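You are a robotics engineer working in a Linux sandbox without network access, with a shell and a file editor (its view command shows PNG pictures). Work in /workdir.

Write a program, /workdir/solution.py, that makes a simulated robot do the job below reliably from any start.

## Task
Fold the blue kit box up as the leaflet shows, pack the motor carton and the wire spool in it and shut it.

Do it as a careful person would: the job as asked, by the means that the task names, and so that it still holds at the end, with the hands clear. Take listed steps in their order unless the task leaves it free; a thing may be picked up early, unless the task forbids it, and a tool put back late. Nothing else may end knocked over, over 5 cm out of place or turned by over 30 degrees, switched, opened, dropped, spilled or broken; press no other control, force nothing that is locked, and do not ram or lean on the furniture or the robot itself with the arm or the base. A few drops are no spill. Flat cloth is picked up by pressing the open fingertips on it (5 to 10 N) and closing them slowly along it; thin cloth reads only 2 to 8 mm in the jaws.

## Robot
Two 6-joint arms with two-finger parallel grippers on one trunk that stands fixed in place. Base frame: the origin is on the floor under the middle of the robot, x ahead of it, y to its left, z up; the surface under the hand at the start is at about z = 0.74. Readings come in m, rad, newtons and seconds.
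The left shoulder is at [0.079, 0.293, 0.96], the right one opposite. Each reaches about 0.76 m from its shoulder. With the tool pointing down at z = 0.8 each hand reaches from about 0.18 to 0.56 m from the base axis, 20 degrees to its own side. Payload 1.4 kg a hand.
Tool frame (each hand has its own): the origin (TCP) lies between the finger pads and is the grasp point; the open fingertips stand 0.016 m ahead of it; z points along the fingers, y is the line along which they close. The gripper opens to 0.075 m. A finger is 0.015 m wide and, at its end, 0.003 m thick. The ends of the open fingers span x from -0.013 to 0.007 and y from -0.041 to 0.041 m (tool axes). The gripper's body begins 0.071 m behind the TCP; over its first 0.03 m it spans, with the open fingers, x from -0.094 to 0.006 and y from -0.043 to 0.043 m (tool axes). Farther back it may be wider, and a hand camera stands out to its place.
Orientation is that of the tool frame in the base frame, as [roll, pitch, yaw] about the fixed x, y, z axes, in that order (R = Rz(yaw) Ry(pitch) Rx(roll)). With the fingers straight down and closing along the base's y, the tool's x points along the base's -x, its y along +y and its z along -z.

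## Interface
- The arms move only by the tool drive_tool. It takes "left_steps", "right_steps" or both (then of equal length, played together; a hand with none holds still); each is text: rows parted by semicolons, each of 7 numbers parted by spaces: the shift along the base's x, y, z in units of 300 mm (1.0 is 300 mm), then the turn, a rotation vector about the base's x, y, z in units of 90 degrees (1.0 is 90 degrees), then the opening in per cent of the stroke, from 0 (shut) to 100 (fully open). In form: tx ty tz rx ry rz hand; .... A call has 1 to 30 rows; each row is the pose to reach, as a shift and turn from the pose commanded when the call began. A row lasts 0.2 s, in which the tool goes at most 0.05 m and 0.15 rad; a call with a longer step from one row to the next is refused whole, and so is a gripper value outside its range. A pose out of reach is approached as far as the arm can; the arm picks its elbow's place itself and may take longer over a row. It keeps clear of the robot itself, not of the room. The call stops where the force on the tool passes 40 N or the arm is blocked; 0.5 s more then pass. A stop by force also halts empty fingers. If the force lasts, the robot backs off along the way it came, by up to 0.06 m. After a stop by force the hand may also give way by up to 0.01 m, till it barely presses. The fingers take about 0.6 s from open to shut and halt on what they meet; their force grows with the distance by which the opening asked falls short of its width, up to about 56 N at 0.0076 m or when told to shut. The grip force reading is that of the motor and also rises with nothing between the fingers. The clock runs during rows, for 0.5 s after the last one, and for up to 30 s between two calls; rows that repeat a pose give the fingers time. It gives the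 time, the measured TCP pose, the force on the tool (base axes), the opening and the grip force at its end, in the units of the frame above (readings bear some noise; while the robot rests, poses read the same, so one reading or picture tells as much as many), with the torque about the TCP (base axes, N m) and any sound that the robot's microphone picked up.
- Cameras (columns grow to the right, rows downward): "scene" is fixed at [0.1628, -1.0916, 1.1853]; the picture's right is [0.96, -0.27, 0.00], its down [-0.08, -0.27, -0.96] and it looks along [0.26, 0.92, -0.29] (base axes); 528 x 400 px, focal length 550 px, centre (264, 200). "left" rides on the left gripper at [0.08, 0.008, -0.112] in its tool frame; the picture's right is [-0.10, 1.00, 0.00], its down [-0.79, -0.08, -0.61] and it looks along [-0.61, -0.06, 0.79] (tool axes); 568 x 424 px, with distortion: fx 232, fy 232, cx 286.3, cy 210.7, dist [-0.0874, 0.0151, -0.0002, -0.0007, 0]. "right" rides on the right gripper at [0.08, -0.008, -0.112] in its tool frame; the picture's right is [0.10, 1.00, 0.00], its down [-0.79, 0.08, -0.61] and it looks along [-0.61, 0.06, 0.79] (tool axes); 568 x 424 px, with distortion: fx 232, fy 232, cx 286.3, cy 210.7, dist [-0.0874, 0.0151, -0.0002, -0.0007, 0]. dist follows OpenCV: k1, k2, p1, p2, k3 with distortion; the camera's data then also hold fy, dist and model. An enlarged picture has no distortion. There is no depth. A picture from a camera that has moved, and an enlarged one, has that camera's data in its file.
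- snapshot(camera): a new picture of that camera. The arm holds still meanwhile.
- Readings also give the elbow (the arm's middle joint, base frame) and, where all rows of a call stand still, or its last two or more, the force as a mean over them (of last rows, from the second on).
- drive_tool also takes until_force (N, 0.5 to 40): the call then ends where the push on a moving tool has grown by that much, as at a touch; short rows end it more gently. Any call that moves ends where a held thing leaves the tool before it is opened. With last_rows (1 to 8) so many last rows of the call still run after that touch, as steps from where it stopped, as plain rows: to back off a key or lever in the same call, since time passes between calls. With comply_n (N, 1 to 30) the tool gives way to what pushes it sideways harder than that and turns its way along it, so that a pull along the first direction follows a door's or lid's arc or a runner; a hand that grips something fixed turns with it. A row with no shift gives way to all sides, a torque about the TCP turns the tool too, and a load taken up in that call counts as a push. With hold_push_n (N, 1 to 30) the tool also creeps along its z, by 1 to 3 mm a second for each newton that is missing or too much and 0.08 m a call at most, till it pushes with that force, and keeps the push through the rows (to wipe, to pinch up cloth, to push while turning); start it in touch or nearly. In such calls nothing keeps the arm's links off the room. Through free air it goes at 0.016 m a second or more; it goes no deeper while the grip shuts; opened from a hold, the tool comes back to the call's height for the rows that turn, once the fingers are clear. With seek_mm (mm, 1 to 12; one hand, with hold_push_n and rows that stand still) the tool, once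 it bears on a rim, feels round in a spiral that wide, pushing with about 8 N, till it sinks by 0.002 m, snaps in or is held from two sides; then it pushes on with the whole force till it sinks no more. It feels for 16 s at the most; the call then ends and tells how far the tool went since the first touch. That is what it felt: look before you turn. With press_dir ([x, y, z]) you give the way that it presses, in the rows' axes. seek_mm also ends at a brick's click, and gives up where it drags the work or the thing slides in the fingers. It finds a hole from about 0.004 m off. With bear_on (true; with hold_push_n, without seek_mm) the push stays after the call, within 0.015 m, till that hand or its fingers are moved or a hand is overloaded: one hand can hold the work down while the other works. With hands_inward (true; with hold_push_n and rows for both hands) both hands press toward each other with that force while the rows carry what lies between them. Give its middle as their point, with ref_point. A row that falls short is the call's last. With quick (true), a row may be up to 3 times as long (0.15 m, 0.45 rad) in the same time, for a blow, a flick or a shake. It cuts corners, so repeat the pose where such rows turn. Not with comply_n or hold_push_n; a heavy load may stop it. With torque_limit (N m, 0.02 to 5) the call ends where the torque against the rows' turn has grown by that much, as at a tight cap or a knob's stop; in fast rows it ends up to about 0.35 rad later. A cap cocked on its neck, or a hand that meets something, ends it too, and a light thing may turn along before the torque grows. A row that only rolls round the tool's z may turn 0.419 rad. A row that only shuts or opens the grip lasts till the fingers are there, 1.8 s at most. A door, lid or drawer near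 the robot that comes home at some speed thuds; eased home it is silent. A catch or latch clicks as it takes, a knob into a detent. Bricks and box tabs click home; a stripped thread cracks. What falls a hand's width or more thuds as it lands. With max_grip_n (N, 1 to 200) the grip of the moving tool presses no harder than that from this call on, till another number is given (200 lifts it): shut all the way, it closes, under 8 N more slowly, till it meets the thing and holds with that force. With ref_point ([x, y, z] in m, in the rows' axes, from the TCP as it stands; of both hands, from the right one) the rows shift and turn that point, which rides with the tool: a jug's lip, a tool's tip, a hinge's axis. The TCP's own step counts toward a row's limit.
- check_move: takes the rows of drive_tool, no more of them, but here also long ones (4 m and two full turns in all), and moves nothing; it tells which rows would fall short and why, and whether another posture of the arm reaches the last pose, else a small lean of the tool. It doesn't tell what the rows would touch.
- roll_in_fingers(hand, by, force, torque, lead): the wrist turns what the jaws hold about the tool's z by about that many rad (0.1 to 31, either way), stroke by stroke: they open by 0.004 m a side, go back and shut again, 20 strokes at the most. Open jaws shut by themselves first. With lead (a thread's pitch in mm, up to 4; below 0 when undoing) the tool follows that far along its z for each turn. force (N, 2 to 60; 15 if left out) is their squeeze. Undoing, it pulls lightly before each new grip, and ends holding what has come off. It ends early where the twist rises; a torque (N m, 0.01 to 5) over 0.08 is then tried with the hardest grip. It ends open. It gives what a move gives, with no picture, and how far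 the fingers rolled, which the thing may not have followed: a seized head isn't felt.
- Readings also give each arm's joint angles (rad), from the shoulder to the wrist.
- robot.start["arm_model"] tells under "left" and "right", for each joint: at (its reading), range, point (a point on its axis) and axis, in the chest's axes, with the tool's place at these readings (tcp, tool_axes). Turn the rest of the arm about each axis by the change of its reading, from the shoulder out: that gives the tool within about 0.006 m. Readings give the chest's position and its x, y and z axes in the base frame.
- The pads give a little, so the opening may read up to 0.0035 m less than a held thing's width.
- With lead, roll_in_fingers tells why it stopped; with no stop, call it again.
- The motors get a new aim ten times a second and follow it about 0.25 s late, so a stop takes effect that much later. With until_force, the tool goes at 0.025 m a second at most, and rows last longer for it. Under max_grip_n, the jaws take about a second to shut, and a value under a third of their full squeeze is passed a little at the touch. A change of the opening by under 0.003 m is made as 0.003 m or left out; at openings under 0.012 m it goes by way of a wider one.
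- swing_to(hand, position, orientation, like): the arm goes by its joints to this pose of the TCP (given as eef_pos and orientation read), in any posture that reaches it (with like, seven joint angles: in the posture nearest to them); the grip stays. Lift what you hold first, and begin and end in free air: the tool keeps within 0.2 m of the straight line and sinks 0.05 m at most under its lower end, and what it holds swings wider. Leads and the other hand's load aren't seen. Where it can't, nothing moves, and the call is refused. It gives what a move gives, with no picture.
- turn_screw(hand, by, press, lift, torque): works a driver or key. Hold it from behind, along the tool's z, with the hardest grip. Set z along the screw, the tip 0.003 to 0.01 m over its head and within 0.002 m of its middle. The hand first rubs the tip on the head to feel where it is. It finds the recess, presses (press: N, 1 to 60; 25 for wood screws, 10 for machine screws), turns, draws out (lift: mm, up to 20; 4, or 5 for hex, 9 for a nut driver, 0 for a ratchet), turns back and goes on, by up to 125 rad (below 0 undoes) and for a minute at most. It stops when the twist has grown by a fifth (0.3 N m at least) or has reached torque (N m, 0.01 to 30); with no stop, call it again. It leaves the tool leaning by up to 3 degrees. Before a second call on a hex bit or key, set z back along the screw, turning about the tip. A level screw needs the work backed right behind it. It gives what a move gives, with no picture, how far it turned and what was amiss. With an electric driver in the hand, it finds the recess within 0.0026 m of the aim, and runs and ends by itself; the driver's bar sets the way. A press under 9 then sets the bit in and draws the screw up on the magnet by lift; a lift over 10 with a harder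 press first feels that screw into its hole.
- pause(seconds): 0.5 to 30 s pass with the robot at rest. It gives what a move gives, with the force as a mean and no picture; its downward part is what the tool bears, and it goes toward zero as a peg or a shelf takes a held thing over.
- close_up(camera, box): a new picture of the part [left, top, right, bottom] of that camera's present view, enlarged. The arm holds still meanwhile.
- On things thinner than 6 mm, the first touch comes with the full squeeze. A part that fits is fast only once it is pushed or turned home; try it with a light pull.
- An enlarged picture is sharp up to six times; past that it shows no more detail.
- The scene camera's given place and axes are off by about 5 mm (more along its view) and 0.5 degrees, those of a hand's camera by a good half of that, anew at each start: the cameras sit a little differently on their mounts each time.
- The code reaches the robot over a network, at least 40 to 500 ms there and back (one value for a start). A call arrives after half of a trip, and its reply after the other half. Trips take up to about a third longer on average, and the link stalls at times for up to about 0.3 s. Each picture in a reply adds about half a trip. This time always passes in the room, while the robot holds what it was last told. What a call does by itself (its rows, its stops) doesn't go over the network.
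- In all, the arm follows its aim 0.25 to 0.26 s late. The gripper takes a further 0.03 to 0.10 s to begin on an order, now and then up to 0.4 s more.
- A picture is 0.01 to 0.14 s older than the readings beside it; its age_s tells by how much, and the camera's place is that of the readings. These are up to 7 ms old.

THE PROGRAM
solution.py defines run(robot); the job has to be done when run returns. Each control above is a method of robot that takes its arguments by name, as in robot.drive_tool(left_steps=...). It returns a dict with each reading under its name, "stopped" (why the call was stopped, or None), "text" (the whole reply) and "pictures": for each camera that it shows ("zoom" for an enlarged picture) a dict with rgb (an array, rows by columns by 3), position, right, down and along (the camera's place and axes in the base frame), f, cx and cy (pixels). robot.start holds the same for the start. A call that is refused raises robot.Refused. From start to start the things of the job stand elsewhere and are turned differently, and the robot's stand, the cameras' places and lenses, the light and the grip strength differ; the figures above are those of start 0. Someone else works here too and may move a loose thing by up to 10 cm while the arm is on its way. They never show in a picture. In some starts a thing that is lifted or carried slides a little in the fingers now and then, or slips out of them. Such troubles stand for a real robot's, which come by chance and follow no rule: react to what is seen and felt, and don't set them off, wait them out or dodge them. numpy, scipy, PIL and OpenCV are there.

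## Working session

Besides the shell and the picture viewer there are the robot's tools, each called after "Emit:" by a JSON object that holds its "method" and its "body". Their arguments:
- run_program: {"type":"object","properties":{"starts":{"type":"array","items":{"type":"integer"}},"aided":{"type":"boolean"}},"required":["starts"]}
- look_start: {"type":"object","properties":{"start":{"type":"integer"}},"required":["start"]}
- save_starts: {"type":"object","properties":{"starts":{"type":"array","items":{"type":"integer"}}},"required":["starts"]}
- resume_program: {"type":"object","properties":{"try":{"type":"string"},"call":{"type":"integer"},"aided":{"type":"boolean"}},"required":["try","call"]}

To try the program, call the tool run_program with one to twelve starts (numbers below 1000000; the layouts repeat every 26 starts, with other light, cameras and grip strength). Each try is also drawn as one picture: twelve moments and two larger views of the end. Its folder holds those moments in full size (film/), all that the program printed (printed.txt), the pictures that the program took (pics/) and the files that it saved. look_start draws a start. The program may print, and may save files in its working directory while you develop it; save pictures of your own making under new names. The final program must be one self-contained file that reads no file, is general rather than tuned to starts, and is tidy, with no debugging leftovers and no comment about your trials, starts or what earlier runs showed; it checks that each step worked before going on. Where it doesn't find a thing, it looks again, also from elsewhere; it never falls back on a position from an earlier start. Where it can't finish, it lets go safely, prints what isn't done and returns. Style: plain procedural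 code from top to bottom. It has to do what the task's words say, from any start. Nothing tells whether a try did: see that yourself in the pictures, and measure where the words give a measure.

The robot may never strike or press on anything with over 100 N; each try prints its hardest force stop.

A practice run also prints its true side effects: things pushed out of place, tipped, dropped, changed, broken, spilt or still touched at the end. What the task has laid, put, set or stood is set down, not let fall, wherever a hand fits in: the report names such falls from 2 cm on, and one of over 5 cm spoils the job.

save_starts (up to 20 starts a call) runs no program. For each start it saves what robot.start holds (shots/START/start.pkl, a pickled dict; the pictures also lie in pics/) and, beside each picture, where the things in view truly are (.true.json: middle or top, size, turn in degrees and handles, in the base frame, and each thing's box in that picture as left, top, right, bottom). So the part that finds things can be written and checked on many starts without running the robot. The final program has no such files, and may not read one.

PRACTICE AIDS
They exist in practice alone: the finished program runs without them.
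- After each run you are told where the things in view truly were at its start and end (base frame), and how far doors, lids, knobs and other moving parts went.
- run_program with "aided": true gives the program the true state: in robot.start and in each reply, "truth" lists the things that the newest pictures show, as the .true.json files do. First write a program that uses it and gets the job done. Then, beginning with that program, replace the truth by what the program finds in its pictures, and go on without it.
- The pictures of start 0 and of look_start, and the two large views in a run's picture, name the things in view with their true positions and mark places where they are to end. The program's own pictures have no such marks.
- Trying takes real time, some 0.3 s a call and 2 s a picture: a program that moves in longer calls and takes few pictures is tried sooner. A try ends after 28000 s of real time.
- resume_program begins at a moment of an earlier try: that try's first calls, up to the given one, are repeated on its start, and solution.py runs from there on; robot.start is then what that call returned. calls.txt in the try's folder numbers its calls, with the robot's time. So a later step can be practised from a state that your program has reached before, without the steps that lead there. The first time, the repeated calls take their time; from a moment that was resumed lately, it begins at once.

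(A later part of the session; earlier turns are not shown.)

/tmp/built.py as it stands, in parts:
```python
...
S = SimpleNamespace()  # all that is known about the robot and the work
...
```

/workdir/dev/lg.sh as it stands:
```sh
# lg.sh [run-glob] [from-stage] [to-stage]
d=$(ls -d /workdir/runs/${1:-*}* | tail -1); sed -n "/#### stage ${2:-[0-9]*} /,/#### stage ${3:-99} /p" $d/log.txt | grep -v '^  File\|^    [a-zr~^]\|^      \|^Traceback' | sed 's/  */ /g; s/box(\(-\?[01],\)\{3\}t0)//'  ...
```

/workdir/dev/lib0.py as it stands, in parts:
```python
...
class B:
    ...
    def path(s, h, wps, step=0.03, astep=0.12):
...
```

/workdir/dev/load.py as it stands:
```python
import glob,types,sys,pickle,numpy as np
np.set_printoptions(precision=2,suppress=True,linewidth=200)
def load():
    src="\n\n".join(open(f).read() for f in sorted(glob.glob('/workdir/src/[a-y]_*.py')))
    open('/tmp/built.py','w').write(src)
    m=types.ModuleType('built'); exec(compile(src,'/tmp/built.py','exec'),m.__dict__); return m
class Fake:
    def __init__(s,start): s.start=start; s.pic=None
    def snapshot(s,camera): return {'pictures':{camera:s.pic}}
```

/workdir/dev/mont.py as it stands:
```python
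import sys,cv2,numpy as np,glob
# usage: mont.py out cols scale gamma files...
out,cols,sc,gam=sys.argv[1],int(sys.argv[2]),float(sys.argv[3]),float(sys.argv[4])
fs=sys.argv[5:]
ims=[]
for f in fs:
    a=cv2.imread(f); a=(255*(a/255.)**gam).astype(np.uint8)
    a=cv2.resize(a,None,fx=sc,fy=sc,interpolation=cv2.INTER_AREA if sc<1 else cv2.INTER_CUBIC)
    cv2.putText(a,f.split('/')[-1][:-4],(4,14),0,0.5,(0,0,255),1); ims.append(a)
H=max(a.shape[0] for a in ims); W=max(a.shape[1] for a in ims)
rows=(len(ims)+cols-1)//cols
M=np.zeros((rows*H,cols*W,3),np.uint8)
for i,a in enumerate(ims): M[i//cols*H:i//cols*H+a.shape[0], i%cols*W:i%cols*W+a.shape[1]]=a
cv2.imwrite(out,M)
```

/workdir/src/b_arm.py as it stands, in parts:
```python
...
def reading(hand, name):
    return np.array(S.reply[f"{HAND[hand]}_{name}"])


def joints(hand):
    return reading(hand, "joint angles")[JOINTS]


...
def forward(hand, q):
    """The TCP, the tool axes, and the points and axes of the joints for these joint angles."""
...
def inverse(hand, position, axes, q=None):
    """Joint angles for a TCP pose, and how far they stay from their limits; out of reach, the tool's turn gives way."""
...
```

```bash
cd /workdir && sh dev/lg.sh 083_start8 3 4 | head -70; sh dev/lg.sh 083_start15 3 4 | head -50
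```

```text
#### stage 3 lay the blank straight call 38 time 54.6 real 26
 39 r travel 23 -105 106 > 23 -109 104 box(-5,-6,-1,t0) 
LOOK 40 r 327/0.81 ok [489.3 -97.1 -51.2] err [ 7.3 1.9 -0.2] cpu0.2
 41 r travel 58 -251 150 > 59 -249 148 box(-3,-7,0,t0) 
 42 l travel -55 108 60 > -55 108 61 box(-3,-7,0,t0) 
 43 r travel -55 -108 60 > -55 -108 62 box(-3,-7,0,t0) 
 44 l -55 108 12 > -53 109 16 F1,1,0 g0 box(-3,-7,0,t0) 
 44 r -55 -108 12 > -55 -108 14 F-0,0,1 g0 box(-3,-7,0,t0) 
 45 l -55 108 -4 > -53 109 5 F-7,-2,3 g0 box(-3,-7,0,t0) 
 45 r -55 -108 -4 > -55 -108 5 F0,-2,4 g0 box(-3,-7,0,t0) 
 46 l -86 100 -4 > -69 103 7 F6,2,-0 g0 box(-6,-6,1,t0) 
 46 r -66 -116 -4 > -57 -109 5 F1,-0,6 g0 box(-6,-6,1,t0) 
 47 l -116 90 -4 > -108 93 7 b-11,-2,0 F4,-1,1 g0 box(-23,-8,3,t0) 
 47 r -77 -122 -4 > -71 -112 5 b-6,-5,0 F3,1,5 g0 box(-23,-8,3,t0) 
 48 l -145 80 -4 > -142 80 7 b-17,-4,0 F2,-0,0 g0 box(-42,-13,5,t0) 
 48 r -88 -128 -4 > -89 -121 5 b-11,-12,0 F2,2,3 g0 box(-42,-13,5,t0) 
 49 l -174 70 -4 > -171 71 7 b-19,-4,0 F3,0,2 g0 box(-56,-15,7,t0) 
 49 r -98 -133 -4 > -99 -126 5 b-10,-17,0 F2,-0,5 g0 box(-56,-15,7,t0) 
 50 l -202 58 -4 > -201 60 8 b-21,-5,0 F4,-0,1 g0 box(-71,-19,10,t0) 
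 50 r -109 -137 -4 > -109 -132 5 b-10,-21,0 F1,2,4 g0 box(-71,-19,10,t0) 
 51 l -229 46 -4 > -233 45 5 b-21,-6,0 F2,1,3 g0 box(-85,-22,11,t0) 
 51 r -119 -139 -4 > -120 -137 5 b-10,-24,0 F1,2,3 g0 box(-85,-22,11,t0) 
 52 l -249 35 -4 > -247 37 5 b-18,-6,0 F1,1,1 g0 box(-89,-24,11,t0) 
 52 r -122 -140 -4 > -123 -139 5 b-9,-26,0 F2,3,5 g0 box(-89,-24,11,t0) 
 53 l -253 25 -4 > -254 28 5 b-20,-7,0 F3,2,1 g0 box(-90,-24,12,t0) 
 53 r -112 -138 -4 > -122 -140 5 b-9,-26,0 F-0,1,5 g0 box(-90,-24,12,t0) 
 54 l -257 15 -4 > -257 18 5 b-19,-9,0 F2,2,1 g0 box(-86,-26,14,t0) 
 54 r -101 -135 -4 > -113 -143 5 b-2,-25,0 F-1,-1,4 g0 box(-86,-26,14,t0) 
 55 l -260 4 -4 > -260 6 5 b-18,-11,0 F1,3,2 g0 box(-79,-26,17,t0) 
 55 r -91 -131 -4 > -98 -143 5 b6,-20,0 F-2,-2,4 g0 box(-79,-26,17,t0) 
 56 l -260 4 -4 > -260 6 5 b-18,-13,0 F2,2,1 g0 box(-76,-25,17,t0) 
 56 r -91 -131 -4 > -95 -141 4 b10,-12,0 F-3,-3,8 g0 box(-76,-25,17,t0) 
 57 l -260 4 -4 > -260 6 5 b-18,-14,0 F1,2,2 g0 box(-75,-23,17,t0) 
 57 r -91 -131 -4 > -94 -141 4 b13,-5,0 F-2,-2,8 g0 box(-75,-23,17,t0) 
 58 l -260 4 -4 > -260 6 5 b-18,-15,0 F2,3,2 g0 box(-74,-23,17,t0) 
 58 r -91 -131 -4 > -92 -139 4 b14,2,0 F-3,-3,7 g0 box(-74,-23,17,t0) 
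 59 l -260 4 -4 > -261 3 5 b-17,-16,0 F2,3,1 g0 box(-73,-22,17,t0) 
 59 r -91 -131 -4 > -92 -138 4 b15,8,0 F-3,-4,8 g0 box(-73,-22,17,t0) 
 60 l -261 3 75 > -263 3 73 F-1,1,-2 g0 box(-73,-22,17,t0) 
 60 r -92 -138 74 > -93 -139 72 F-2,-0,-1 g0 box(-73,-22,17,t0) 
 61 l travel -55 300 150 > -57 300 150 box(42,-54,-34,t0) 
 62 r travel -66 -85 106 > -66 -85 106 box(42,-54,-34,t0) 
LOOK 63 r 14/0.03? 323/0.82 ok [434.1 -52.5 -34.3] err [ 7.1 1.5 -0.3] cpu0.5
 64 l -285 232 161 > -286 231 158 F0,1,-0 g0 box(-5,-5,0,t0) 
 65 r -77 -92 115 > -77 -93 114 F-1,-1,-2 g0 box(-5,-5,0,t0) 
 66 r travel 53 -263 150 > 53 -263 151 box(-5,-5,0,t0) 
#### again 3 call 66
 67 r travel -7 -107 106 > -3 -110 109 box(-5,-5,0,t0) 
LOOK 68 r 303/0.82 ok [433.8 -51.8 -34.3] err [ 6.8 2.2 -0.3] cpu0.2
 69 r travel 54 -264 150 > 51 -261 148 box(-4,-6,0,t0) 
 70 l travel -55 108 60 > -56 109 62 box(-4,-6,0,t0) 
 71 r travel -55 -108 60 > -54 -107 64 box(-4,-6,0,t0) 
 72 l -55 108 12 > -54 109 15 F2,0,1 g0 box(-4,-6,0,t0) 
 72 r -55 -108 12 > -54 -107 15 F0,-0,0 g0 box(-4,-6,0,t0) 
 73 l -55 108 -4 > -54 109 4 F1,0,4 g0 box(-4,-6,0,t0) 
 73 r -55 -108 -4 > -54 -108 5 F-0,-1,6 g0 box(-4,-6,0,t0) 
 74 l -88 105 -4 > -67 107 5 F4,1,2 g0 box(-8,-4,1,t0) 
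 74 r -63 -109 -4 > -55 -107 5 F2,-1,6 g0 box(-8,-4,1,t0) 
 75 l -121 101 -4 > -110 102 5 b-15,-1,0 F3,-1,2 g0 box(-22,2,6,t0) 
 75 r -69 -109 -4 > -60 -106 5 b-5,-1,0 F3,-1,6 g0 box(-22,2,6,t0) 
 76 l -152 95 -4 > -149 95 5 b-22,-2,0 F3,0,1 g0 box(-41,7,10,t0) 
 76 r -76 -107 -4 > -70 -104 5 b-12,-3,0 F4,0,6 g0 box(-41,7,10,t0) 
 77 l -168 86 -4 > -165 88 5 b-24,-2,0 F3,1,2 g0 box(-47,9,13,t0) 
 77 r -68 -106 -4 > -71 -104 5 b-16,-5,0 F3,-0,6 g0 box(-47,9,13,t0) 
 78 l -176 73 -4 > -176 79 5 b-26,-4,0 F3,1,1 g0 box(-51,10,15,t0) 
 78 r -54 -105 -4 > -69 -104 5 b-14,-6,0 F-2,-2,5 g0 box(-51,10,15,t0) 
 79 l -176 73 -4 > -177 77 5 b-26,-8,0 F2,2,4 g0 box(-51,10,15,t0) 
 79 r -54 -105 -4 > -66 -104 5 b-3,-7,0 F-4,-1,5 g0 box(-51,10,15,t0) 
 80 l -176 73 -4 > -178 74 5 b-25,-10,0 F1,1,5 g0 box(-49,11,17,t0) 
 80 r -54 -105 -4 > -61 -104 5 b6,-8,0 F-5,-0,8 g0 box(-49,11,17,t0) 
#### stage 3 lay the blank straight call 54 time 80.6 real 35
 55 r travel -107 2 106 > -111 2 104 box(9,-6,2,t0) 
LOOK 56 r 379/0.89 ok [440.8 37.5 53.6] err [-12.2 -3.5 -1.4] cpu0.2
 57 r travel -338 -111 150 > -334 -110 149 box(10,-8,1,t0) 
 58 l travel -55 108 60 > -55 110 62 box(10,-8,1,t0) 
 59 r travel -55 -108 60 > -55 -111 61 box(10,-8,1,t0) 
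 60 l -55 108 12 > -55 108 17 F0,-0,1 g0 box(10,-8,1,t0) 
 60 r -55 -108 12 > -55 -111 15 F1,-1,1 g0 box(10,-8,1,t0) 
 61 l -55 108 -4 > -55 108 4 F1,3,4 g0 box(10,-8,1,t0) 
 61 r -55 -108 -4 > -53 -111 8 F1,-1,4 g0 box(10,-8,1,t0) 
 62 l -54 118 -4 > -55 108 4 F0,-2,6 g0 box(9,-8,1,t0) 
 62 r -79 -97 -4 > -56 -108 10 F4,-3,2 g0 box(9,-8,1,t0) 
 63 l -52 126 -4 > -55 114 5 b1,7,0 F-1,-4,4 g0 box(1,-6,-3,t0) 
 63 r -102 -84 -4 > -96 -89 10 b-16,8,0 F4,-3,2 g0 box(1,-6,-3,t0) 
 64 l -50 133 -4 > -53 127 5 b2,15,0 F-1,-1,3 g0 box(-6,0,-7,t0) 
 64 r -124 -70 -4 > -120 -71 9 b-21,12,0 F4,-2,2 g0 box(-6,0,-7,t0) 
 65 l -48 138 -4 > -50 135 5 b4,20,0 F-2,-1,3 g0 box(-12,6,-11,t0) 
 65 r -145 -55 -4 > -145 -53 9 b-23,13,0 F3,-1,1 g0 box(-12,6,-11,t0) 
 66 l -46 142 -4 > -48 139 4 b6,22,0 F-1,-3,4 g0 box(-18,8,-14,t0) 
 66 r -165 -38 -4 > -162 -40 9 b-24,12,0 F5,-3,4 g0 box(-18,8,-14,t0) 
 67 l -36 141 -4 > -41 142 5 b7,24,0 F-2,-4,2 g0 box(-17,10,-16,t0) 
 67 r -175 -24 -4 > -175 -26 6 b-26,13,0 F4,-4,1 g0 box(-17,10,-16,t0) 
 68 l -22 137 -4 > -23 145 4 b11,23,0 F-2,1,4 g0 box(-7,13,-18,t0) 
 68 r -180 -11 -4 > -181 -14 6 b-26,14,0 F2,-3,1 g0 box(-7,13,-18,t0) 
 69 l -9 131 -4 > -12 144 4 b12,17,0 F-4,4,8 g0 box(-1,12,-19,t0) 
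 69 r -183 3 -4 > -183 -2 6 b-25,16,0 F3,-4,2 g0 box(-1,12,-19,t0) 
 70 l -9 131 -4 > -11 143 3 b13,8,0 F-2,3,7 g0 box(1,12,-20,t0) 
 70 r -183 3 -4 > -184 -1 6 b-24,18,0 F-0,-4,3 g0 box(1,12,-20,t0) 
 71 l -9 131 -4 > -9 142 4 b15,-1,0 F-2,5,7 g0 box(-0,11,-20,t0) 
 71 r -183 3 -4 > -184 0 6 b-22,20,0 F-1,-3,2 g0 box(-0,11,-20,t0) 
 72 l -9 131 -4 > -8 141 3 b14,-9,0 F-1,5,8 g0 box(-0,10,-21,t0) 
 72 r -183 3 -4 > -184 1 6 b-21,22,0 F0,-2,4 g0 box(-0,10,-21,t0) 
 73 l -9 131 -4 > -7 139 3 b14,-15,0 F-2,5,8 g0 box(0,9,-21,t0) 
 73 r -183 3 -4 > -184 1 6 b-19,23,0 F-1,-3,2 g0 box(0,9,-21,t0) 
 74 l -7 139 73 > -8 141 70 F-0,1,-1 g0 box(0,9,-21,t0) 
 74 r -184 1 76 > -187 1 74 F2,-2,-2 g0 box(0,9,-21,t0) 
 75 l travel -55 300 150 > -57 299 147 box(49,43,33,t0) 
 76 r travel -66 -85 106 > -67 -85 102 box(49,43,33,t0) 
LOOK 77 r 15/0.04? 302/0.70 ok [422.1 38.7 31.6] err [-11.9 -4.3 -1.4] cpu0.4
 78 l 56 271 157 > 54 272 154 F-1,-0,-1 g0 box(12,-3,1,t0) 
 79 r -153 -51 112 > -154 -52 108 F-3,-0,-1 g0 box(12,-3,1,t0) 
 80 r travel -256 -240 150 > -254 -239 149 box(12,-3,1,t0) 
#### again 3 call 80
 81 r travel -101 -38 106 > -102 -41 104 box(12,-3,1,t0) 
LOOK 82 r 323/0.76 ok [421.4 39.6 31.6] err [-12.6 -3.4 -1.4] cpu0.2
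 83 r travel -256 -241 150 > -256 -239 146 box(13,-4,1,t0) 
 84 l travel -55 108 60 > -53 108 62 box(13,-4,1,t0) 
 85 r travel -55 -108 60 > -56 -109 61 box(13,-4,1,t0) 
 86 l -55 108 12 > -55 107 13 F1,-2,0 g0 box(13,-4,1,t0) 
 86 r -55 -108 12 > -53 -107 15 F-0,-0,2 g0 box(13,-4,1,t0) 
```

```bash
cd /workdir && sh dev/lg.sh 083_start2 5 10 | head -150
```

```text
#### stage 5 fold the right side up call 138 time 203.2 real 92
 139 l travel -63 87 106 > -61 87 108  
LOOK 140 l 309/0.83 ok [388.4 -2.5 2.3] err [ 0. -0. 0.] sR -1/-0 sL -4/-0 cpu0.6
 141 l travel -10 112 78 > -12 111 79  
 142 l -10 112 11 > -10 112 13 F-1,-0,0 g0  
 143 l -10 112 3 > -16 118 2 F1,0,16 g0  
 144 r travel -69 -82 106 > -67 -83 108  
LOOK 145 r 299/0.81 ok [387.6 -1.8 2.3] err [-0.8 0.7 0. ] cpu0.2
 146 r travel -20 -117 52 > -20 -115 52  
 147 r -20 -107 1 > -18 -108 8 F-1,-0,4 g75  
 148 r -20 -72 3 > -20 -90 5 F-2,-4,3 g75  
 149 r -20 -112 52 > -20 -111 51 F3,2,-1 g75 box(1,-1,-0,t1) 
 150 r -20 -112 97 > -21 -113 94 F2,1,-0 g75 box(1,-1,-0,t1) 
 151 r travel -69 -82 106 > -68 -84 106 box(1,-1,-0,t1) 
LOOK 152 r 291/0.84 ok [388.4 -2.4 2.3] err [-0. 0.1 -0. ] cpu0.2
 153 r travel 5 -152 80 > 6 -150 82 box(0,-0,0,t1) 
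 154 r 5 -139 40 > 5 -141 43 F-0,-1,2 g46 box(0,-0,0,t1) 
 155 r 5 -133 20 > 4 -134 23 F-1,-1,2 g45 box(0,-0,0,t1) 
 156 r 5 -133 26 > 4 -134 25 F1,-0,-1 g46 box(0,-0,0,t1) 
 157 r 5 -91 25 > 7 -98 24 F-1,-2,2 g46 box(0,-0,1,t4) sL=4 
 158 r 5 -91 25 > 5 -88 24 b-2,6,0 F-0,-0,-0 g46 box(0,1,1,t6) sL=5 wL=2 
 159 r 5 -91 25 > 4 -87 24 b-2,3,0 F-1,-0,0 g46 box(0,1,1,t6) 
 160 r 5 -91 25 > 4 -90 25 b-2,-0,0 F-1,1,-0 g46 box(0,1,1,t5) 
 161 r 5 -98 9 > 4 -92 16 F-1,3,2 g3 box(0,-0,0,t4) sR=24 
 162 r 5 -59 118 > 3 -58 116 F0,-1,-1 g3 box(-1,16,0,t35) sR=32 bk=5 sL=22 
 163 l -17 118 85 > -19 118 82 F-1,1,-2 g0 box(-1,16,0,t32) sR=35 bk=0 sL=13 
 164 l travel -46 304 150 > -47 304 148 box(-1,16,0,t32) 
 165 r 5 -89 17 > 5 -86 21 F-1,-2,2 g3 box(0,3,1,t4) sR=72 sL=9 
 166 r 5 -74 5 > 7 -71 24 F-1,-2,9 g2 box(2,11,1,t6) sR=130 
 167 r 5 -89 17 > 2 -88 15 F1,1,-1 g2 box(-3,0,1,t2) sR=78 
 168 r 2 -88 15 > 2 -89 14 F-0,1,0 g2 box(-3,-1,1,t2) 
 169 r jaws 24 > 24.0 box(-3,-1,1,t0) sR=74
 170 r -27 -99 78 > -26 -100 77 F3,1,-1 g24 box(-3,-1,1,t0) 
 171 r travel -70 -295 150 > -71 -294 150 box(-3,-1,1,t0) 
 172 l travel -63 87 106 > -60 89 108 box(-3,-1,1,t0) 
LOOK 173 l 289/0.81 ok [385.7 -3.7 2.4] err [ 0.2 -0.3 -0.8] sR 74/74 sL 11/9 cpu0.7
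#### stage 6 fold the left side up call 173 time 266.1 real 127
 174 l travel -43 306 150 > -45 304 150  
 175 r travel -70 -82 106 > -67 -84 109  
LOOK 176 r 223/0.92 ok [385.3 -3.3 2.5] err [-0.1 0.1 -0.8] sL 9/9 cpu0.5
 177 r travel 10 -40 78 > 9 -39 79  
 178 r 10 -40 11 > 11 -39 13 F1,0,2 g0  
 179 r 10 -40 3 > 4 -45 1 F-1,-2,14 g0  
 180 l travel -62 87 106 > -61 89 108  
LOOK 181 l 235/0.78 ok [386.7 -2.8 2.6] err [ 1.2 0.7 -0.7] cpu0.2
 182 l travel 5 152 80 > 7 151 81  
 183 l 5 139 40 > 5 141 41 F-1,1,2 g45  
 184 l 5 133 20 > 4 135 24 F-1,1,3 g45  
 185 l 5 133 26 > 4 135 25 F-0,1,-1 g45  
 186 l 5 91 25 > 8 101 24 F-2,6,4 g45  sL=16 
 187 l 5 91 25 > 10 96 24 b-3,-9,0 F-0,8,4 g45  sL=19 
 188 l 5 91 25 > 11 93 25 b-8,-14,0 F0,8,3 g45  sL=21 
 189 l 5 91 25 > 10 92 24 b-13,-15,0 F3,8,3 g45  
 190 l 5 98 9 > 9 99 13 F-0,2,2 g2 box(-1,-2,1,t0) sL=32 
 191 r 1 -46 85 > 0 -47 82 F-1,0,-3 g0 box(-1,-2,-0,t0) 
 192 r travel -70 -294 150 > -69 -292 149 box(-1,-3,-0,t0) 
 194 l 5 74 5 > 11 70 15 F-1,3,3 g2 box(2,-2,2,t0) feL=-5 sL=138 beL=-5 
 195 l 5 89 17 > 10 87 22 F1,-1,2 g2 box(2,-2,1,t0) feL=-1 sL=80 beL=-1 
 196 l 10 87 22 > 11 88 23 F0,-1,1 g2 box(2,-2,1,t0) 
 197 l jaws 24 > 24.2 box(2,-2,1,t0) 
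 198 l -21 98 84 > -19 99 83 F3,-3,-0 g24 box(2,-2,1,t0) 
 199 l travel -43 305 150 > -44 306 151 box(2,-2,1,t0) 
 200 r travel -70 -82 106 > -68 -83 109 box(2,-2,1,t0) 
LOOK 201 r 196/0.94 ok [387.8 -4.1 2.9] err [-0.6 0.4 -0.4] sL 81/80 cpu0.5
#### stage 7 square the right side call 201 time 316.6 real 150
 202 r travel -73 -293 150 > -73 -290 151  
 203 l travel -62 88 106 > -59 88 108  
LOOK 204 l 195/0.93 ok [388.2 -4.3 2.8] err [-0.2 0.1 -0.5] sR 74/74 cpu0.5
 205 l travel -32 -112 88 > -29 -115 83  REACH -0.29 
 206 l -10 -93 25 > -19 -85 25 F0,-1,1 g40  REACH 0.02 
 207 l -10 -93 25 > -16 -82 22 b8,-8,-0 F-3,5,1 g40  REACH 0.00 
 208 l -10 -93 25 > -15 -83 23 b12,-16,2 F-4,6,0 g40  REACH 0.00 
 209 l -10 -93 25 > -14 -85 23 b11,-17,2 F3,-6,-1 g40  REACH 0.02 
 210 l jaws 0 > 2.0 box(1,10,-1,t0) sR=76
 212 l -10 -65 9 > 18 -92 35 b10,-17,2 F-0,-0,4 g2 box(51,-31,-14,t8) feR=-21 sR=146 beR=-21 bk=2 sL=78 
 213 l -10 -88 25 > 4 -105 29 b10,-17,2 F-3,4,0 g2 box(18,-17,0,t3) feR=-8 sR=87 beR=-8 
 214 l 4 -105 29 > 4 -105 29 F-4,6,0 g2 box(18,-16,0,t3) 
 215 l jaws 24 > 24.0 box(17,-17,0,t0) sR=85 bk=-0
 216 l -16 -109 96 > -16 -106 90 F-2,2,1 g24 box(17,-17,0,t0) 
 217 l travel -62 88 106 > -62 87 105 box(17,-17,0,t0) 
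LOOK 218 l 208/0.79 ok [407.1 -20.4 2.4] err [ 0.7 0.1 -0.9] sR 86/85 beR -4/-8 cpu0.6
#### stage 8 square the left side call 218 time 349.2 real 166
 219 l travel -64 323 150 > -64 324 151  
 220 r travel -70 -82 106 > -67 -83 108  
LOOK 221 r 201/0.94 ok [406.7 -20.6 2.4] err [ 0.2 -0.1 -0.8] beR -4/-8 sL 78/78 cpu0.5
 222 r travel -32 105 90 > -32 106 90  
 223 r -10 91 25 > -11 96 30 F-3,-4,1 g40  
 224 r -10 91 25 > -11 87 17 b1,-4,-4 F2,1,-1 g40  
 225 r -10 91 25 > -6 94 32 b3,0,3 F4,4,-0 g40  
 226 r -10 91 25 > -12 87 18 b-1,-2,-3 F1,1,-0 g40  
 227 r jaws 0 > 2.0 box(1,-3,1,t0) 
 228 r -10 65 9 > 4 73 30 b1,2,3 F0,0,4 g2 box(27,3,7,t7) feL=-20 bk=2 sL=145 beL=-21 
 229 r -10 88 25 > -10 88 29 b1,2,3 F-5,-5,-0 g2 box(5,1,1,t4) feL=-7 bk=-1 sL=86 beL=-7 
 230 r -10 88 29 > -10 88 29 F1,0,0 g2 box(5,1,1,t4) 
 231 r jaws 24 > 24.0 box(5,1,1,t0) 
 232 r -29 92 96 > -30 91 93 F-1,-3,-2 g24 box(5,1,1,t0) 
 233 r travel -70 -82 106 > -72 -81 104 box(5,1,1,t0) 
LOOK 234 r 224/0.93 ok [411.6 -20.2 3.1] err [ 0.2 -0.8 -0.1] beR -4/-8 sL 86/85 beL -3/-7 cpu0.4
#### stage 9 fold the left front ear in call 234 time 379.3 real 181
 235 r travel -71 -81 106 > -71 -81 107  
LOOK 236 r 208/0.92 ok [411.7 -20.3 3.2] err [ 0.3 -0.9 -0.1] feL -7/-7 beR -4/-8 cpu0.4
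 237 r travel 150 -55 78 > 149 -53 84  REACH -0.03 
 238 r 150 -55 11 > 160 -48 52 F-5,-2,9 g0 box(2,1,1,t0) sR=82 
 239 r 150 -55 11 > 134 -55 22 b-5,-3,-19 F4,-1,13 g0 box(2,1,1,t0) 
 ! 240 stopped in row 1 (right hand): the force on the tool passed its limit at 40 N (the readings are from after the stop); the commanded pose is now the measured one
 241 r 150 -55 11 > 140 -53 5 b6,-2,-19 F-22,-5,0 g0 box(14,2,2,t0) sR=76 CUT 
 ! 242 stopped in row 1 (right hand): the force on the tool passed its limit at 40 N (the readings are from after the stop); the commanded pose is now the measured one
 243 r 150 -55 11 > 142 -51 2 b15,-4,-13 F10,2,0 g0 box(14,2,2,t0) CUT 
 244 r 150 -55 3 > 143 -56 -2 b19,-6,-4 F-19,-3,15 g0 box(13,1,2,t0) 
 246 l travel -61 88 106 > -60 89 109 box(13,1,2,t0) 
LOOK 247 l 201/0.81 ok [425.1 -19.3 4.8] err [ 0.7 -0.9 -0.4] beR -4/-8 cpu0.2
 248 l -70 91 119 > -72 92 115 F-1,-0,-0 g0  
 249 l travel -68 326 150 > -69 324 148  
 ! 250 stopped in row 9 (right hand): the force on the tool passed its limit at 40 N (the readings are from after the stop); the commanded pose is now the measured one
 251 r 128 -60 85 > 100 -67 22 F9,1,-2 g0  CUT REACH 0.00 
 253 r travel -118 -272 150 > -117 -270 152  
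#### again 9 call 253
 254 r travel -73 -79 106 > -71 -82 109  
LOOK 255 r 261/0.84 ok [425.9 -19. 5.1] err [ 0.5 -0.5 -0.2] feL -7/-7 beR -4/-8 beL -10/-7 cpu0.4
 256 r travel 150 -55 78 > 137 -56 85  REACH -0.33 
 257 r 150 -55 11 > 128 -57 32 F3,-1,6 g0  
 258 r 150 -55 11 > 127 -60 5 b14,1,-14 F2,-1,6 g0 box(13,2,2,t0) 
 259 r 150 -55 11 > 133 -59 -2 b19,3,-5 F7,1,2 g0 box(21,4,3,t0) sR=74 
 260 r 150 -55 11 > 140 -58 8 b19,4,4 F8,1,-1 g0 box(21,3,3,t0) 
 ! 261 stopped in row 4 (right hand): the force on the tool passed its limit at 40 N (the readings are from after the stop); the commanded pose is now the measured one
 262 r 150 -55 3 > 139 -58 6 b19,4,4 F7,2,0 g0 box(21,4,3,t0) sR=70 CUT 
 264 l travel -58 90 106 > -58 93 107 box(21,4,3,t0) 
LOOK 265 l 230/0.76 ok [446.7 -15.4 7.5] err [ 0.3 -1.9 -0.7] beR -3/-8 beL -10/-7 cpu0.2
 266 l -75 94 117 > -77 96 112 F-0,-0,-2 g0 box(-0,2,1,t0) 
 267 l travel -74 328 150 > -74 325 148 box(-0,2,1,t0) 
 ! 268 stopped in row 4 (right hand): the force on the tool passed its limit at 40 N (the readings are from after the stop); the commanded pose is now the measured one
 269 r 118 -66 85 > 92 -72 6 F7,1,-0 g0 box(-9,2,-3,t0) sR=68 CUT REACH -0.04 
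 271 r travel -153 -267 150 > -146 -265 156 box(-8,-1,-3,t0) 
#### again 9 call 271
<run_path>.Unfinished: dev limit

#### end 9 call 271 time 434.6 real 206
```

```bash
cd /workdir && ls runs/083_start2/film; python dev/pc.py 083_start2 236 244 -1 2>&1 | cut -c1-200; cat dev/pc.py; f=$(ls runs/083_start2/film/* | tail -4); python dev/mont.py /tmp/m.png 2 1 0.8 $f
```

```text
00_0s.png
01_22s.png
02_43s.png
03_66s.png
04_89s.png
05_114s.png
06_142s.png
07_179s.png
08_227s.png
09_289s.png
10_357s.png
11_435s.png
237 [574.3 -61.4 845.1] cmd-read [-2.8 -3.  -6.9] [-0.2  1.4  0. ] F [ 0.6  0.5 -1.3] 
238 [584.9 -55.7 813.5] cmd-read [ -8.3  -7.  -41.5] [-2.4  3.  -0.3] F [-5.  -2.6  9.2] 
239 [560.3 -64.9 782.1] cmd-read [ 11.7  -1.4 -29.2] [-1.5 -3.4 -0.3] F [ 3.6 -1.3 12.6] 
241 [565.7 -62.  765.2] cmd-read [11.3  3.8 14.4] [ 1.2 -2.6 -0. ] F [-21.6  -6.6   0. ] 
241 [565.7 -62.  765.2] cmd-read [11.3  3.8 14.4] [ 1.2 -2.6 -0. ] F [-21.6  -6.6   0. ] 
243 [567.2 -59.3 762.1] cmd-read [-6.9 -1.3 -1.2] [-0.3  1.7  0. ] F [9.4 2.3 0.3] 
243 [567.2 -59.3 762.1] cmd-read [-6.9 -1.3 -1.2] [-0.3  1.7  0. ] F [9.4 2.3 0.3] 
244 [568.4 -63.8 758. ] cmd-read [-19.7 -33.  -63.4] [-10.9   4.6   0.2] F [-18.8  -4.1  14.6] 
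import sys; sys.path.insert(0,'dev')
from load import *
m=load(); S=m.S; np.set_printoptions(precision=1)
f=open(glob.glob('runs/%s*/calls.pkl'%sys.argv[1])[0],'rb'); a,b=int(sys.argv[2]),int(sys.argv[3]); h=int(sys.argv[4])
while True:
    try: n,k=pickle.load(f)
    except EOFError: break
    if a<=n<=b:
        vars(S).update(pickle.loads(k)); p,R=m.read_pose(h); c=S.arm[h].command
        print(n,p,'cmd-read',c[0]-p,np.degrees(m.to_rotvec(c[1]@R.T)),'F',m.reading(h,'force'), (S.reply['stopped'] or '')[:60])
        if len(sys.argv)>5: print([l for l in S.reply['text'].split('\n') if 'stop' in l or 'reach' in l])
```

View /tmp/m.png

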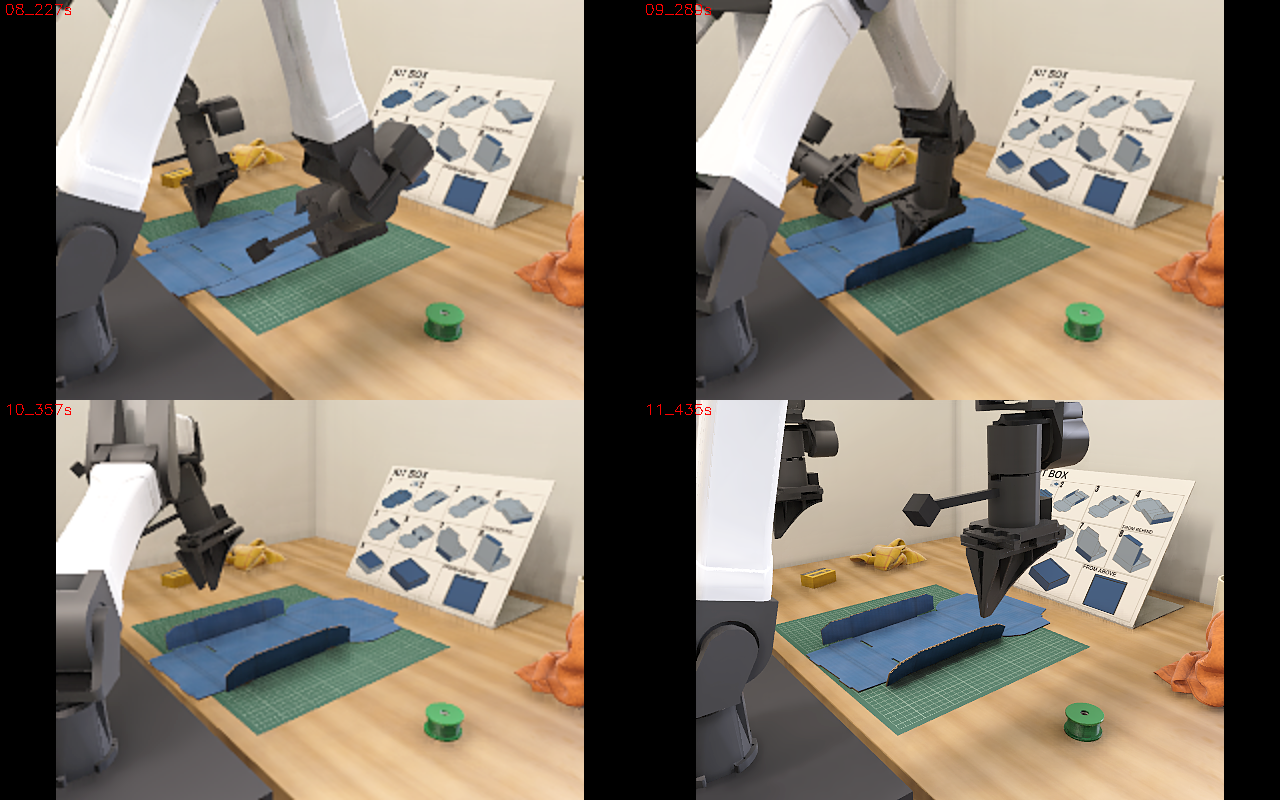

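```bash
cd /workdir && cat dev/load.py; cat > /tmp/a.py <<'E'
import sys; sys.path.insert(0,'dev')
from load import *
m=load(); S=m.S; np.set_printoptions(precision=2,suppress=True,linewidth=200)
f=open('runs/083_start2/calls.pkl','rb')
while True:
    try: n,k=pickle.load(f)
    except EOFError: break
    if n in (237,238,239,241,244,251,256,257,258,260,262,269):
        vars(S).update(pickle.loads(k)); h=-1; c=S.arm[h].command; q=m.joints(h)
        print(n,q,m.inverse(h,*c[:2],q)[0], m.reading(h,'elbow'))
print(S.arm[-1].limits)
q=m.joints(-1)
for e in np.arange(0,1.2,0.1):
    q[2]=e; P=m.forward(-1,q)[2]; print('%.1f %.1f'%(e,np.linalg.norm(P[3]-P[1])),end='; ')
E
python /tmp/a.py
```

```text
import glob,types,sys,pickle,numpy as np
np.set_printoptions(precision=2,suppress=True,linewidth=200)
def load():
    src="\n\n".join(open(f).read() for f in sorted(glob.glob('/workdir/src/[a-y]_*.py')))
    open('/tmp/built.py','w').write(src)
    m=types.ModuleType('built'); exec(compile(src,'/tmp/built.py','exec'),m.__dict__); return m
class Fake:
    def __init__(s,start): s.start=start; s.pic=None
    def snapshot(s,camera): return {'pictures':{camera:s.pic}}
237 [0.32 1.26 0.41 1.1  1.28 0.35] [0.32 1.3  0.37 1.14 1.27 0.35] [ 0.32 -0.21  1.04]
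238 [0.32 1.34 0.4  1.02 1.25 0.35] [0.32 1.41 0.39 1.02 1.27 0.34] [ 0.32 -0.21  1.02]
239 [0.31 1.32 0.54 1.   1.23 0.35] [0.32 1.35 0.6  0.88 1.27 0.34] [ 0.32 -0.21  1.02]
241 [0.3  1.37 0.53 0.95 1.18 0.37] [0.3  1.37 0.48 0.96 1.17 0.37] [ 0.33 -0.22  1.01]
241 [0.3  1.37 0.53 0.95 1.18 0.37] [0.3  1.37 0.48 0.96 1.17 0.37] [ 0.33 -0.22  1.01]
244 [0.3  1.39 0.51 0.95 1.21 0.35] [0.3  1.56 0.38 1.06 1.36 0.31] [ 0.33 -0.22  1.01]
251 [0.3  1.36 0.48 1.13 1.21 0.35] [0.3  1.33 0.49 1.12 1.21 0.35] [ 0.33 -0.22  1.01]
251 [0.3  1.36 0.48 1.13 1.21 0.35] [0.3  1.33 0.49 1.12 1.21 0.35] [ 0.33 -0.22  1.01]
256 [0.33 1.22 0.5  1.03 1.28 0.36] [0.32 1.25 0.47 1.07 1.27 0.36] [ 0.31 -0.21  1.05]
257 [0.32 1.34 0.47 1.03 1.24 0.36] [0.32 1.38 0.46 0.96 1.27 0.35] [ 0.32 -0.21  1.02]
258 [0.31 1.38 0.48 0.98 1.25 0.36] [0.32 1.41 0.47 0.91 1.27 0.36] [ 0.33 -0.21  1.01]
260 [0.32 1.37 0.5  0.92 1.27 0.36] [0.32 1.37 0.49 0.92 1.27 0.36] [ 0.32 -0.21  1.01]
262 [0.31 1.39 0.47 0.94 1.24 0.36] [0.31 1.36 0.49 0.91 1.24 0.37] [ 0.33 -0.21  1.01]
262 [0.31 1.39 0.47 0.94 1.24 0.36] [0.31 1.36 0.49 0.91 1.24 0.37] [ 0.33 -0.21  1.01]
269 [0.32 1.38 0.47 1.04 1.27 0.37] [0.32 1.35 0.51 1.01 1.27 0.37] [ 0.33 -0.21  1.01]
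269 [0.32 1.38 0.47 1.04 1.27 0.37] [0.32 1.35 0.51 1.01 1.27 0.37] [ 0.33 -0.21  1.01]
[[-2.56 -1.51  0.06 -1.51  0.06 -2.03]
 [ 2.99  2.03  3.03  1.51  3.08  2.03]]
0.0 512.6; 0.1 515.1; 0.2 516.2; 0.3 516.1; 0.4 514.7; 0.5 512.0; 0.6 508.0; 0.7 502.7; 0.8 496.2; 0.9 488.5; 1.0 479.5; 1.1 469.4; 
```

```bash
cd /workdir && cat > dev/elb.py <<'E'
import sys; sys.path.insert(0,'dev')
from load import *
import re
m=load(); S=m.S
d=glob.glob('runs/%s*'%sys.argv[1])[0]
st=[(int(b),int(a)) for a,b in re.findall(r'#### stage (\d+) .* call (\d+)',open(d+'/log.txt').read())]
f=open(d+'/calls.pkl','rb'); out={}
while True:
    try: n,k=pickle.load(f)
    except EOFError: break
    vars(S).update(pickle.loads(k)); s=max(a for b,a in st if b<n)
    for h in (1,-1):
        e=m.joints(h)[2]
        if e<out.get((s,h),(9,))[0]: out[s,h]=(e,n)
print('; '.join('%d%s %.2f@%d'%(s,'lr'[h<0],*v) for (s,h),v in out.items() if v[0]<0.9))
E
python dev/elb.py 083_start1; python dev/elb.py 083_start3; sh dev/lg.sh 083_start0 12 14 | head -100
```

```text
4l 0.76@120; 4r 0.79@103; 7l 0.33@196; 8r 0.63@213; 9r 0.48@245; 10l 0.33@251; 15l 0.86@381
#### stage 12 fold the front wall up call 267 time 438.7 real 226
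 268 l travel 81 70 106 > 83 68 109  
LOOK 269 l 337/0.70 ok [404.3 -20.1 87. ] err [-1. -0.9 0.2] fr 11/11 feL 97/92 beR -11/-6 cpu0.6
 270 l travel 55 0 78 > 54 2 78  
 271 l 55 0 11 > 54 -1 13 F1,2,2 g0  
 272 l 55 0 3 > 58 5 0 F1,1,16 g0  bk=0 
 273 r travel -88 62 106 > -87 62 104  
LOOK 274 r 274/0.67 270/0.66 ok [405.4 -18.6 87.1] err [0.1 0.6 0.3] beR -10/-6 cpu0.4
 275 r travel -193 10 80 > -193 9 82  
 276 r -180 10 40 > -180 8 42 F-1,1,3 g45  
 277 r -174 10 20 > -174 10 23 F-2,2,3 g45  
 278 r -174 10 26 > -174 11 24 F1,-1,-2 g45  
 279 r -131 10 25 > -136 8 24 F-3,1,3 g45  fr=10 
 280 r -131 10 25 > -129 9 24 b5,2,0 F-1,-0,1 g45  fr=12 
 281 r -138 10 9 > -133 9 16 F1,1,2 g2  top=9 in=10 
 282 r -50 10 64 > -70 16 61 F-4,-1,-1 g2 box(-1,2,-2,t1) fr=91 top=11 
 283 r -123 10 25 > -121 17 28 F-3,2,6 g2  fr=20 in=68 
 284 l 56 6 85 > 56 9 82 F-0,-1,-2 g0 box(0,2,-0,t0) 
 285 l travel 314 92 150 > 314 91 147 box(1,3,-0,t0) 
 286 r -114 10 -1 > -111 7 30 F-0,2,9 g2 box(2,3,3,t0) sL=92 fr=30 top=10 in=111 feL=112 
 287 r -113 10 44 > -112 13 42 F5,-3,-2 g2 box(2,2,1,t1) sL=86 fr=36 top=2 in=69 feL=92 
 288 r -112 13 42 > -112 14 41 F1,-0,0 g2 box(2,3,1,t1) 
 289 r jaws 24 > 24.0 box(2,3,1,t0) in=63
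 290 r -94 45 101 > -95 45 98 F1,-1,-2 g24 box(2,3,1,t0) 
 291 r travel -88 62 106 > -87 62 105 box(2,3,1,t0) 
LOOK 292 r 329/0.68 336/0.70 ok [402.3 -14.5 87.9] err [-0. 1.7 0.1] fr 34/36 in 63/63 cpu1.6
#### stage 13 roll the front wall over and lock it call 292 time 485.7 real 257
 293 l travel 82 69 106 > 83 66 108 box(-2,-0,-0,t0) 
LOOK 294 l 322/0.67 327/0.68 ok [401.3 -17.2 87.7] err [-1. -1. -0.2] fr 32/36 feL 97/92 beR -10/-6 cpu0.6
 295 l travel 55 0 78 > 54 2 78  
 296 l 55 0 11 > 54 1 10 F1,2,2 g0  
 297 l 55 0 3 > 58 5 0 F3,2,16 g0  
 298 r travel -87 63 106 > -88 61 105  
LOOK 299 r 294/0.71 ok [402.3 -15.2 87.7] err [-0.1 1. -0.1] beR -10/-6 cpu0.2
 300 r travel -145 -39 105 > -144 -37 105  
 301 r -140 -39 46 > -143 -43 49 F-1,2,1 g43  
 302 r -140 -39 46 > -137 -37 45 b3,3,-2 F-0,-5,-2 g43  
 303 r -140 -39 46 > -138 -36 44 b0,2,-0 F-0,1,0 g43  
 304 r -140 -39 46 > -141 -40 48 b-2,-0,1 F0,2,0 g43  
 305 r -77 -39 44 > -83 -41 47 b-2,-0,1 F-2,3,2 g42  fr=73 in=76 
 306 r -63 -39 42 > -66 -40 46 b-2,-0,1 F-4,-2,3 g43  fr=85 
 307 r -63 -39 42 > -65 -40 45 b-2,0,-1 F-2,-1,3 g43  fr=87 
 308 r -62 -39 38 > -62 -40 40 b-2,0,-1 F-2,2,1 g43  fr=91 top=4 in=80 
 309 r -61 -39 32 > -61 -40 35 b-2,0,-2 F-3,1,3 g42  top=6 in=91 
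 310 r -61 -39 32 > -61 -40 35 b-2,1,-5 F-5,1,5 g42  
 311 r -61 -39 25 > -61 -40 31 b-2,1,-5 F-4,2,5 g39  top=7 in=100 
 312 r -61 -39 25 > -61 -40 30 b-2,1,-9 F-5,1,6 g39  in=103 
 313 r -63 -39 22 > -62 -40 25 b-2,1,-9 F-6,1,7 g33  top=9 in=116 
 314 r -63 -39 22 > -62 -40 25 b-2,2,-12 F-5,1,7 g33  
 315 r -65 -39 19 > -64 -40 22 b-2,2,-12 F-5,1,7 g29  in=126 feL=90 
 316 r -67 -39 18 > -65 -41 20 b-2,2,-13 F-5,-3,9 g24  top=17 
 317 r -70 -39 15 > -67 -41 17 b-2,3,-15 F-3,-6,9 g17  top=35 
 ! 318 stopped in row 1 (right hand): the held thing left the tool; the commanded pose is now the measured one
 ! 319 stopped in row 1 (right hand): the held thing left the tool; the commanded pose is now the measured one
 319 r -72 -39 14 > -74 -41 17 b-2,3,-17 F0,-0,-0 g12 box(-3,1,0,t0) sR=87 top=51 in=122 CUT 
 320 r -72 -39 14 > -58 -42 14 b-2,4,-19 F-4,3,8 g11 box(12,-2,0,t0) 
 321 r jaws 0 > 8.4 box(12,-2,0,t2) top=57
 322 r -59 -42 14 > -61 -42 15 F-0,0,3 g8 box(12,-2,0,t2) 
 323 l 53 2 85 > 55 4 82 F0,-0,-2 g0 box(12,-2,0,t2) top=59 in=121 
 324 l 10 120 120 > 11 118 119 F-2,-2,-1 g0 box(12,-2,0,t2) 
LOOK 325 l 146/0.65 20/0.06? ok [407.9 -13.1 86.9] err [ 3.6 -9.9 -0.9] beL -4/-9 cpu0.4
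 327 l travel -58 90 85 > -57 90 86 box(10,4,1,t2) sL=88 
 328 l -57 90 86 > -58 90 86 F-0,-1,0 g0 box(10,4,1,t2) 
 329 l -71 70 56 > -71 73 57 F1,1,0 g0 box(10,4,1,t2) 
 330 l -71 70 56 > -70 70 56 b-0,-3,-1 F1,1,0 g0 box(10,4,1,t2) 
 331 l -71 70 50 > -67 72 49 b-0,-3,-1 F1,-0,6 g0 box(10,4,1,t2) 
 332 l -71 70 50 > -67 74 46 b-0,-3,-1 F-0,0,15 g0 box(10,4,1,t2) 
 333 l -71 70 50 > -64 77 42 b-0,-3,-1 F-2,0,24 g0 box(10,4,1,t2) 
 334 r -63 -38 15 > -64 -38 14 F-0,-1,8 g8 box(10,4,1,t2) 
 335 l -71 70 50 > -63 79 37 b-0,-3,-1 F-2,-0,25 g0 box(10,4,1,t2) 
 336 r -63 -38 15 > -65 -38 14 F-1,1,8 g8 box(10,4,1,t2) 
 337 l -71 70 50 > -63 79 36 b-0,-3,-1 F-1,1,29 g0 box(10,4,1,t2) 
 338 r -63 -38 15 > -65 -38 13 F-0,0,10 g8 box(10,4,1,t2) 
 339 l -71 70 50 > -63 80 35 b-0,-3,-1 F-3,-1,31 g0 box(10,4,1,t2) 
 340 r -63 -38 15 > -65 -38 13 F2,-1,12 g8 box(10,4,1,t2) top=60 in=119 
 ! 341 stopped in row 3 (left hand): the arm was blocked; the commanded pose is now the measured one
 ! 342 stopped in row 7 (left hand): the arm was blocked; the commanded pose is now the measured one
 342 r -63 -38 15 > -65 -38 16 F1,1,1 g8 box(10,4,1,t2) CUT 
 343 l -58 90 85 > -49 98 67 F-2,-2,-1 g0 box(10,4,1,t1) 
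 345 l travel 10 120 120 > 10 121 120 box(10,4,1,t2) 
 346 l 10 120 120 > 10 120 120 F0,1,1 g0 box(10,4,1,t2) 
LOOK 347 l 154/0.68 150/0.68 ok [407.7 -4.2 87.4] err [ 3.4 -1. -0.4] beL -4/-9 top 57/60 cpu0.3
 348 l travel -58 90 85 > -56 90 86 box(1,3,0,t2) 
 349 l -56 90 86 > -57 90 87 F-1,-1,0 g0 box(1,3,0,t2) 
 350 l -71 70 56 > -70 72 57 F1,1,-1 g0 box(1,3,0,t2) 
 351 l -71 70 56 > -72 69 57 b-1,-2,-1 F2,2,0 g0 box(1,3,0,t2) GAP -0
 352 l -71 70 50 > -70 72 49 b-1,-2,-1 F-1,2,5 g0 box(1,3,0,t1) GAP -2
 353 l -71 70 50 > -69 74 46 b-1,-2,-1 F1,0,16 g0 box(-0,3,0,t1) 
 354 l -71 70 50 > -66 77 41 b-1,-2,-1 F-0,0,24 g0 box(-0,3,0,t2) 
 355 r -74 -38 16 > -74 -39 14 F1,-2,8 g8 box(-0,3,0,t2) 
 356 l -71 70 50 > -66 80 37 b-1,-2,-1 F0,-0,25 g0 box(-0,3,0,t2) 
 357 r -74 -38 16 > -75 -39 13 F-1,1,8 g8 box(-0,3,0,t1) 
 358 l -71 70 50 > -65 80 36 b-1,-2,-1 F-1,-1,29 g0 box(-0,3,0,t1) 
 359 r -74 -38 16 > -75 -39 13 F1,-1,10 g8 box(-0,3,0,t1) 
 360 l -71 70 50 > -65 80 35 b-1,-2,-1 F-3,-0,31 g0 box(-0,3,0,t1) 
 361 r -74 -38 16 > -74 -38 13 F1,-1,11 g8 box(-0,3,0,t1) 
 362 r -74 -38 16 > -74 -38 15 F1,-1,2 g8 box(-0,3,0,t1) 
 363 l -58 90 85 > -59 90 84 F-4,-2,-1 g0 box(-0,3,0,t1) 
 364 l travel 10 120 120 > 9 121 119 box(-0,3,0,t1) 
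 365 r -145 -39 105 > -144 -36 99 F1,2,-1 g42 box(10,4,0,t0) feR=87 sL=86 sR=85 fr=52 top=35 in=73 feL=87 
```

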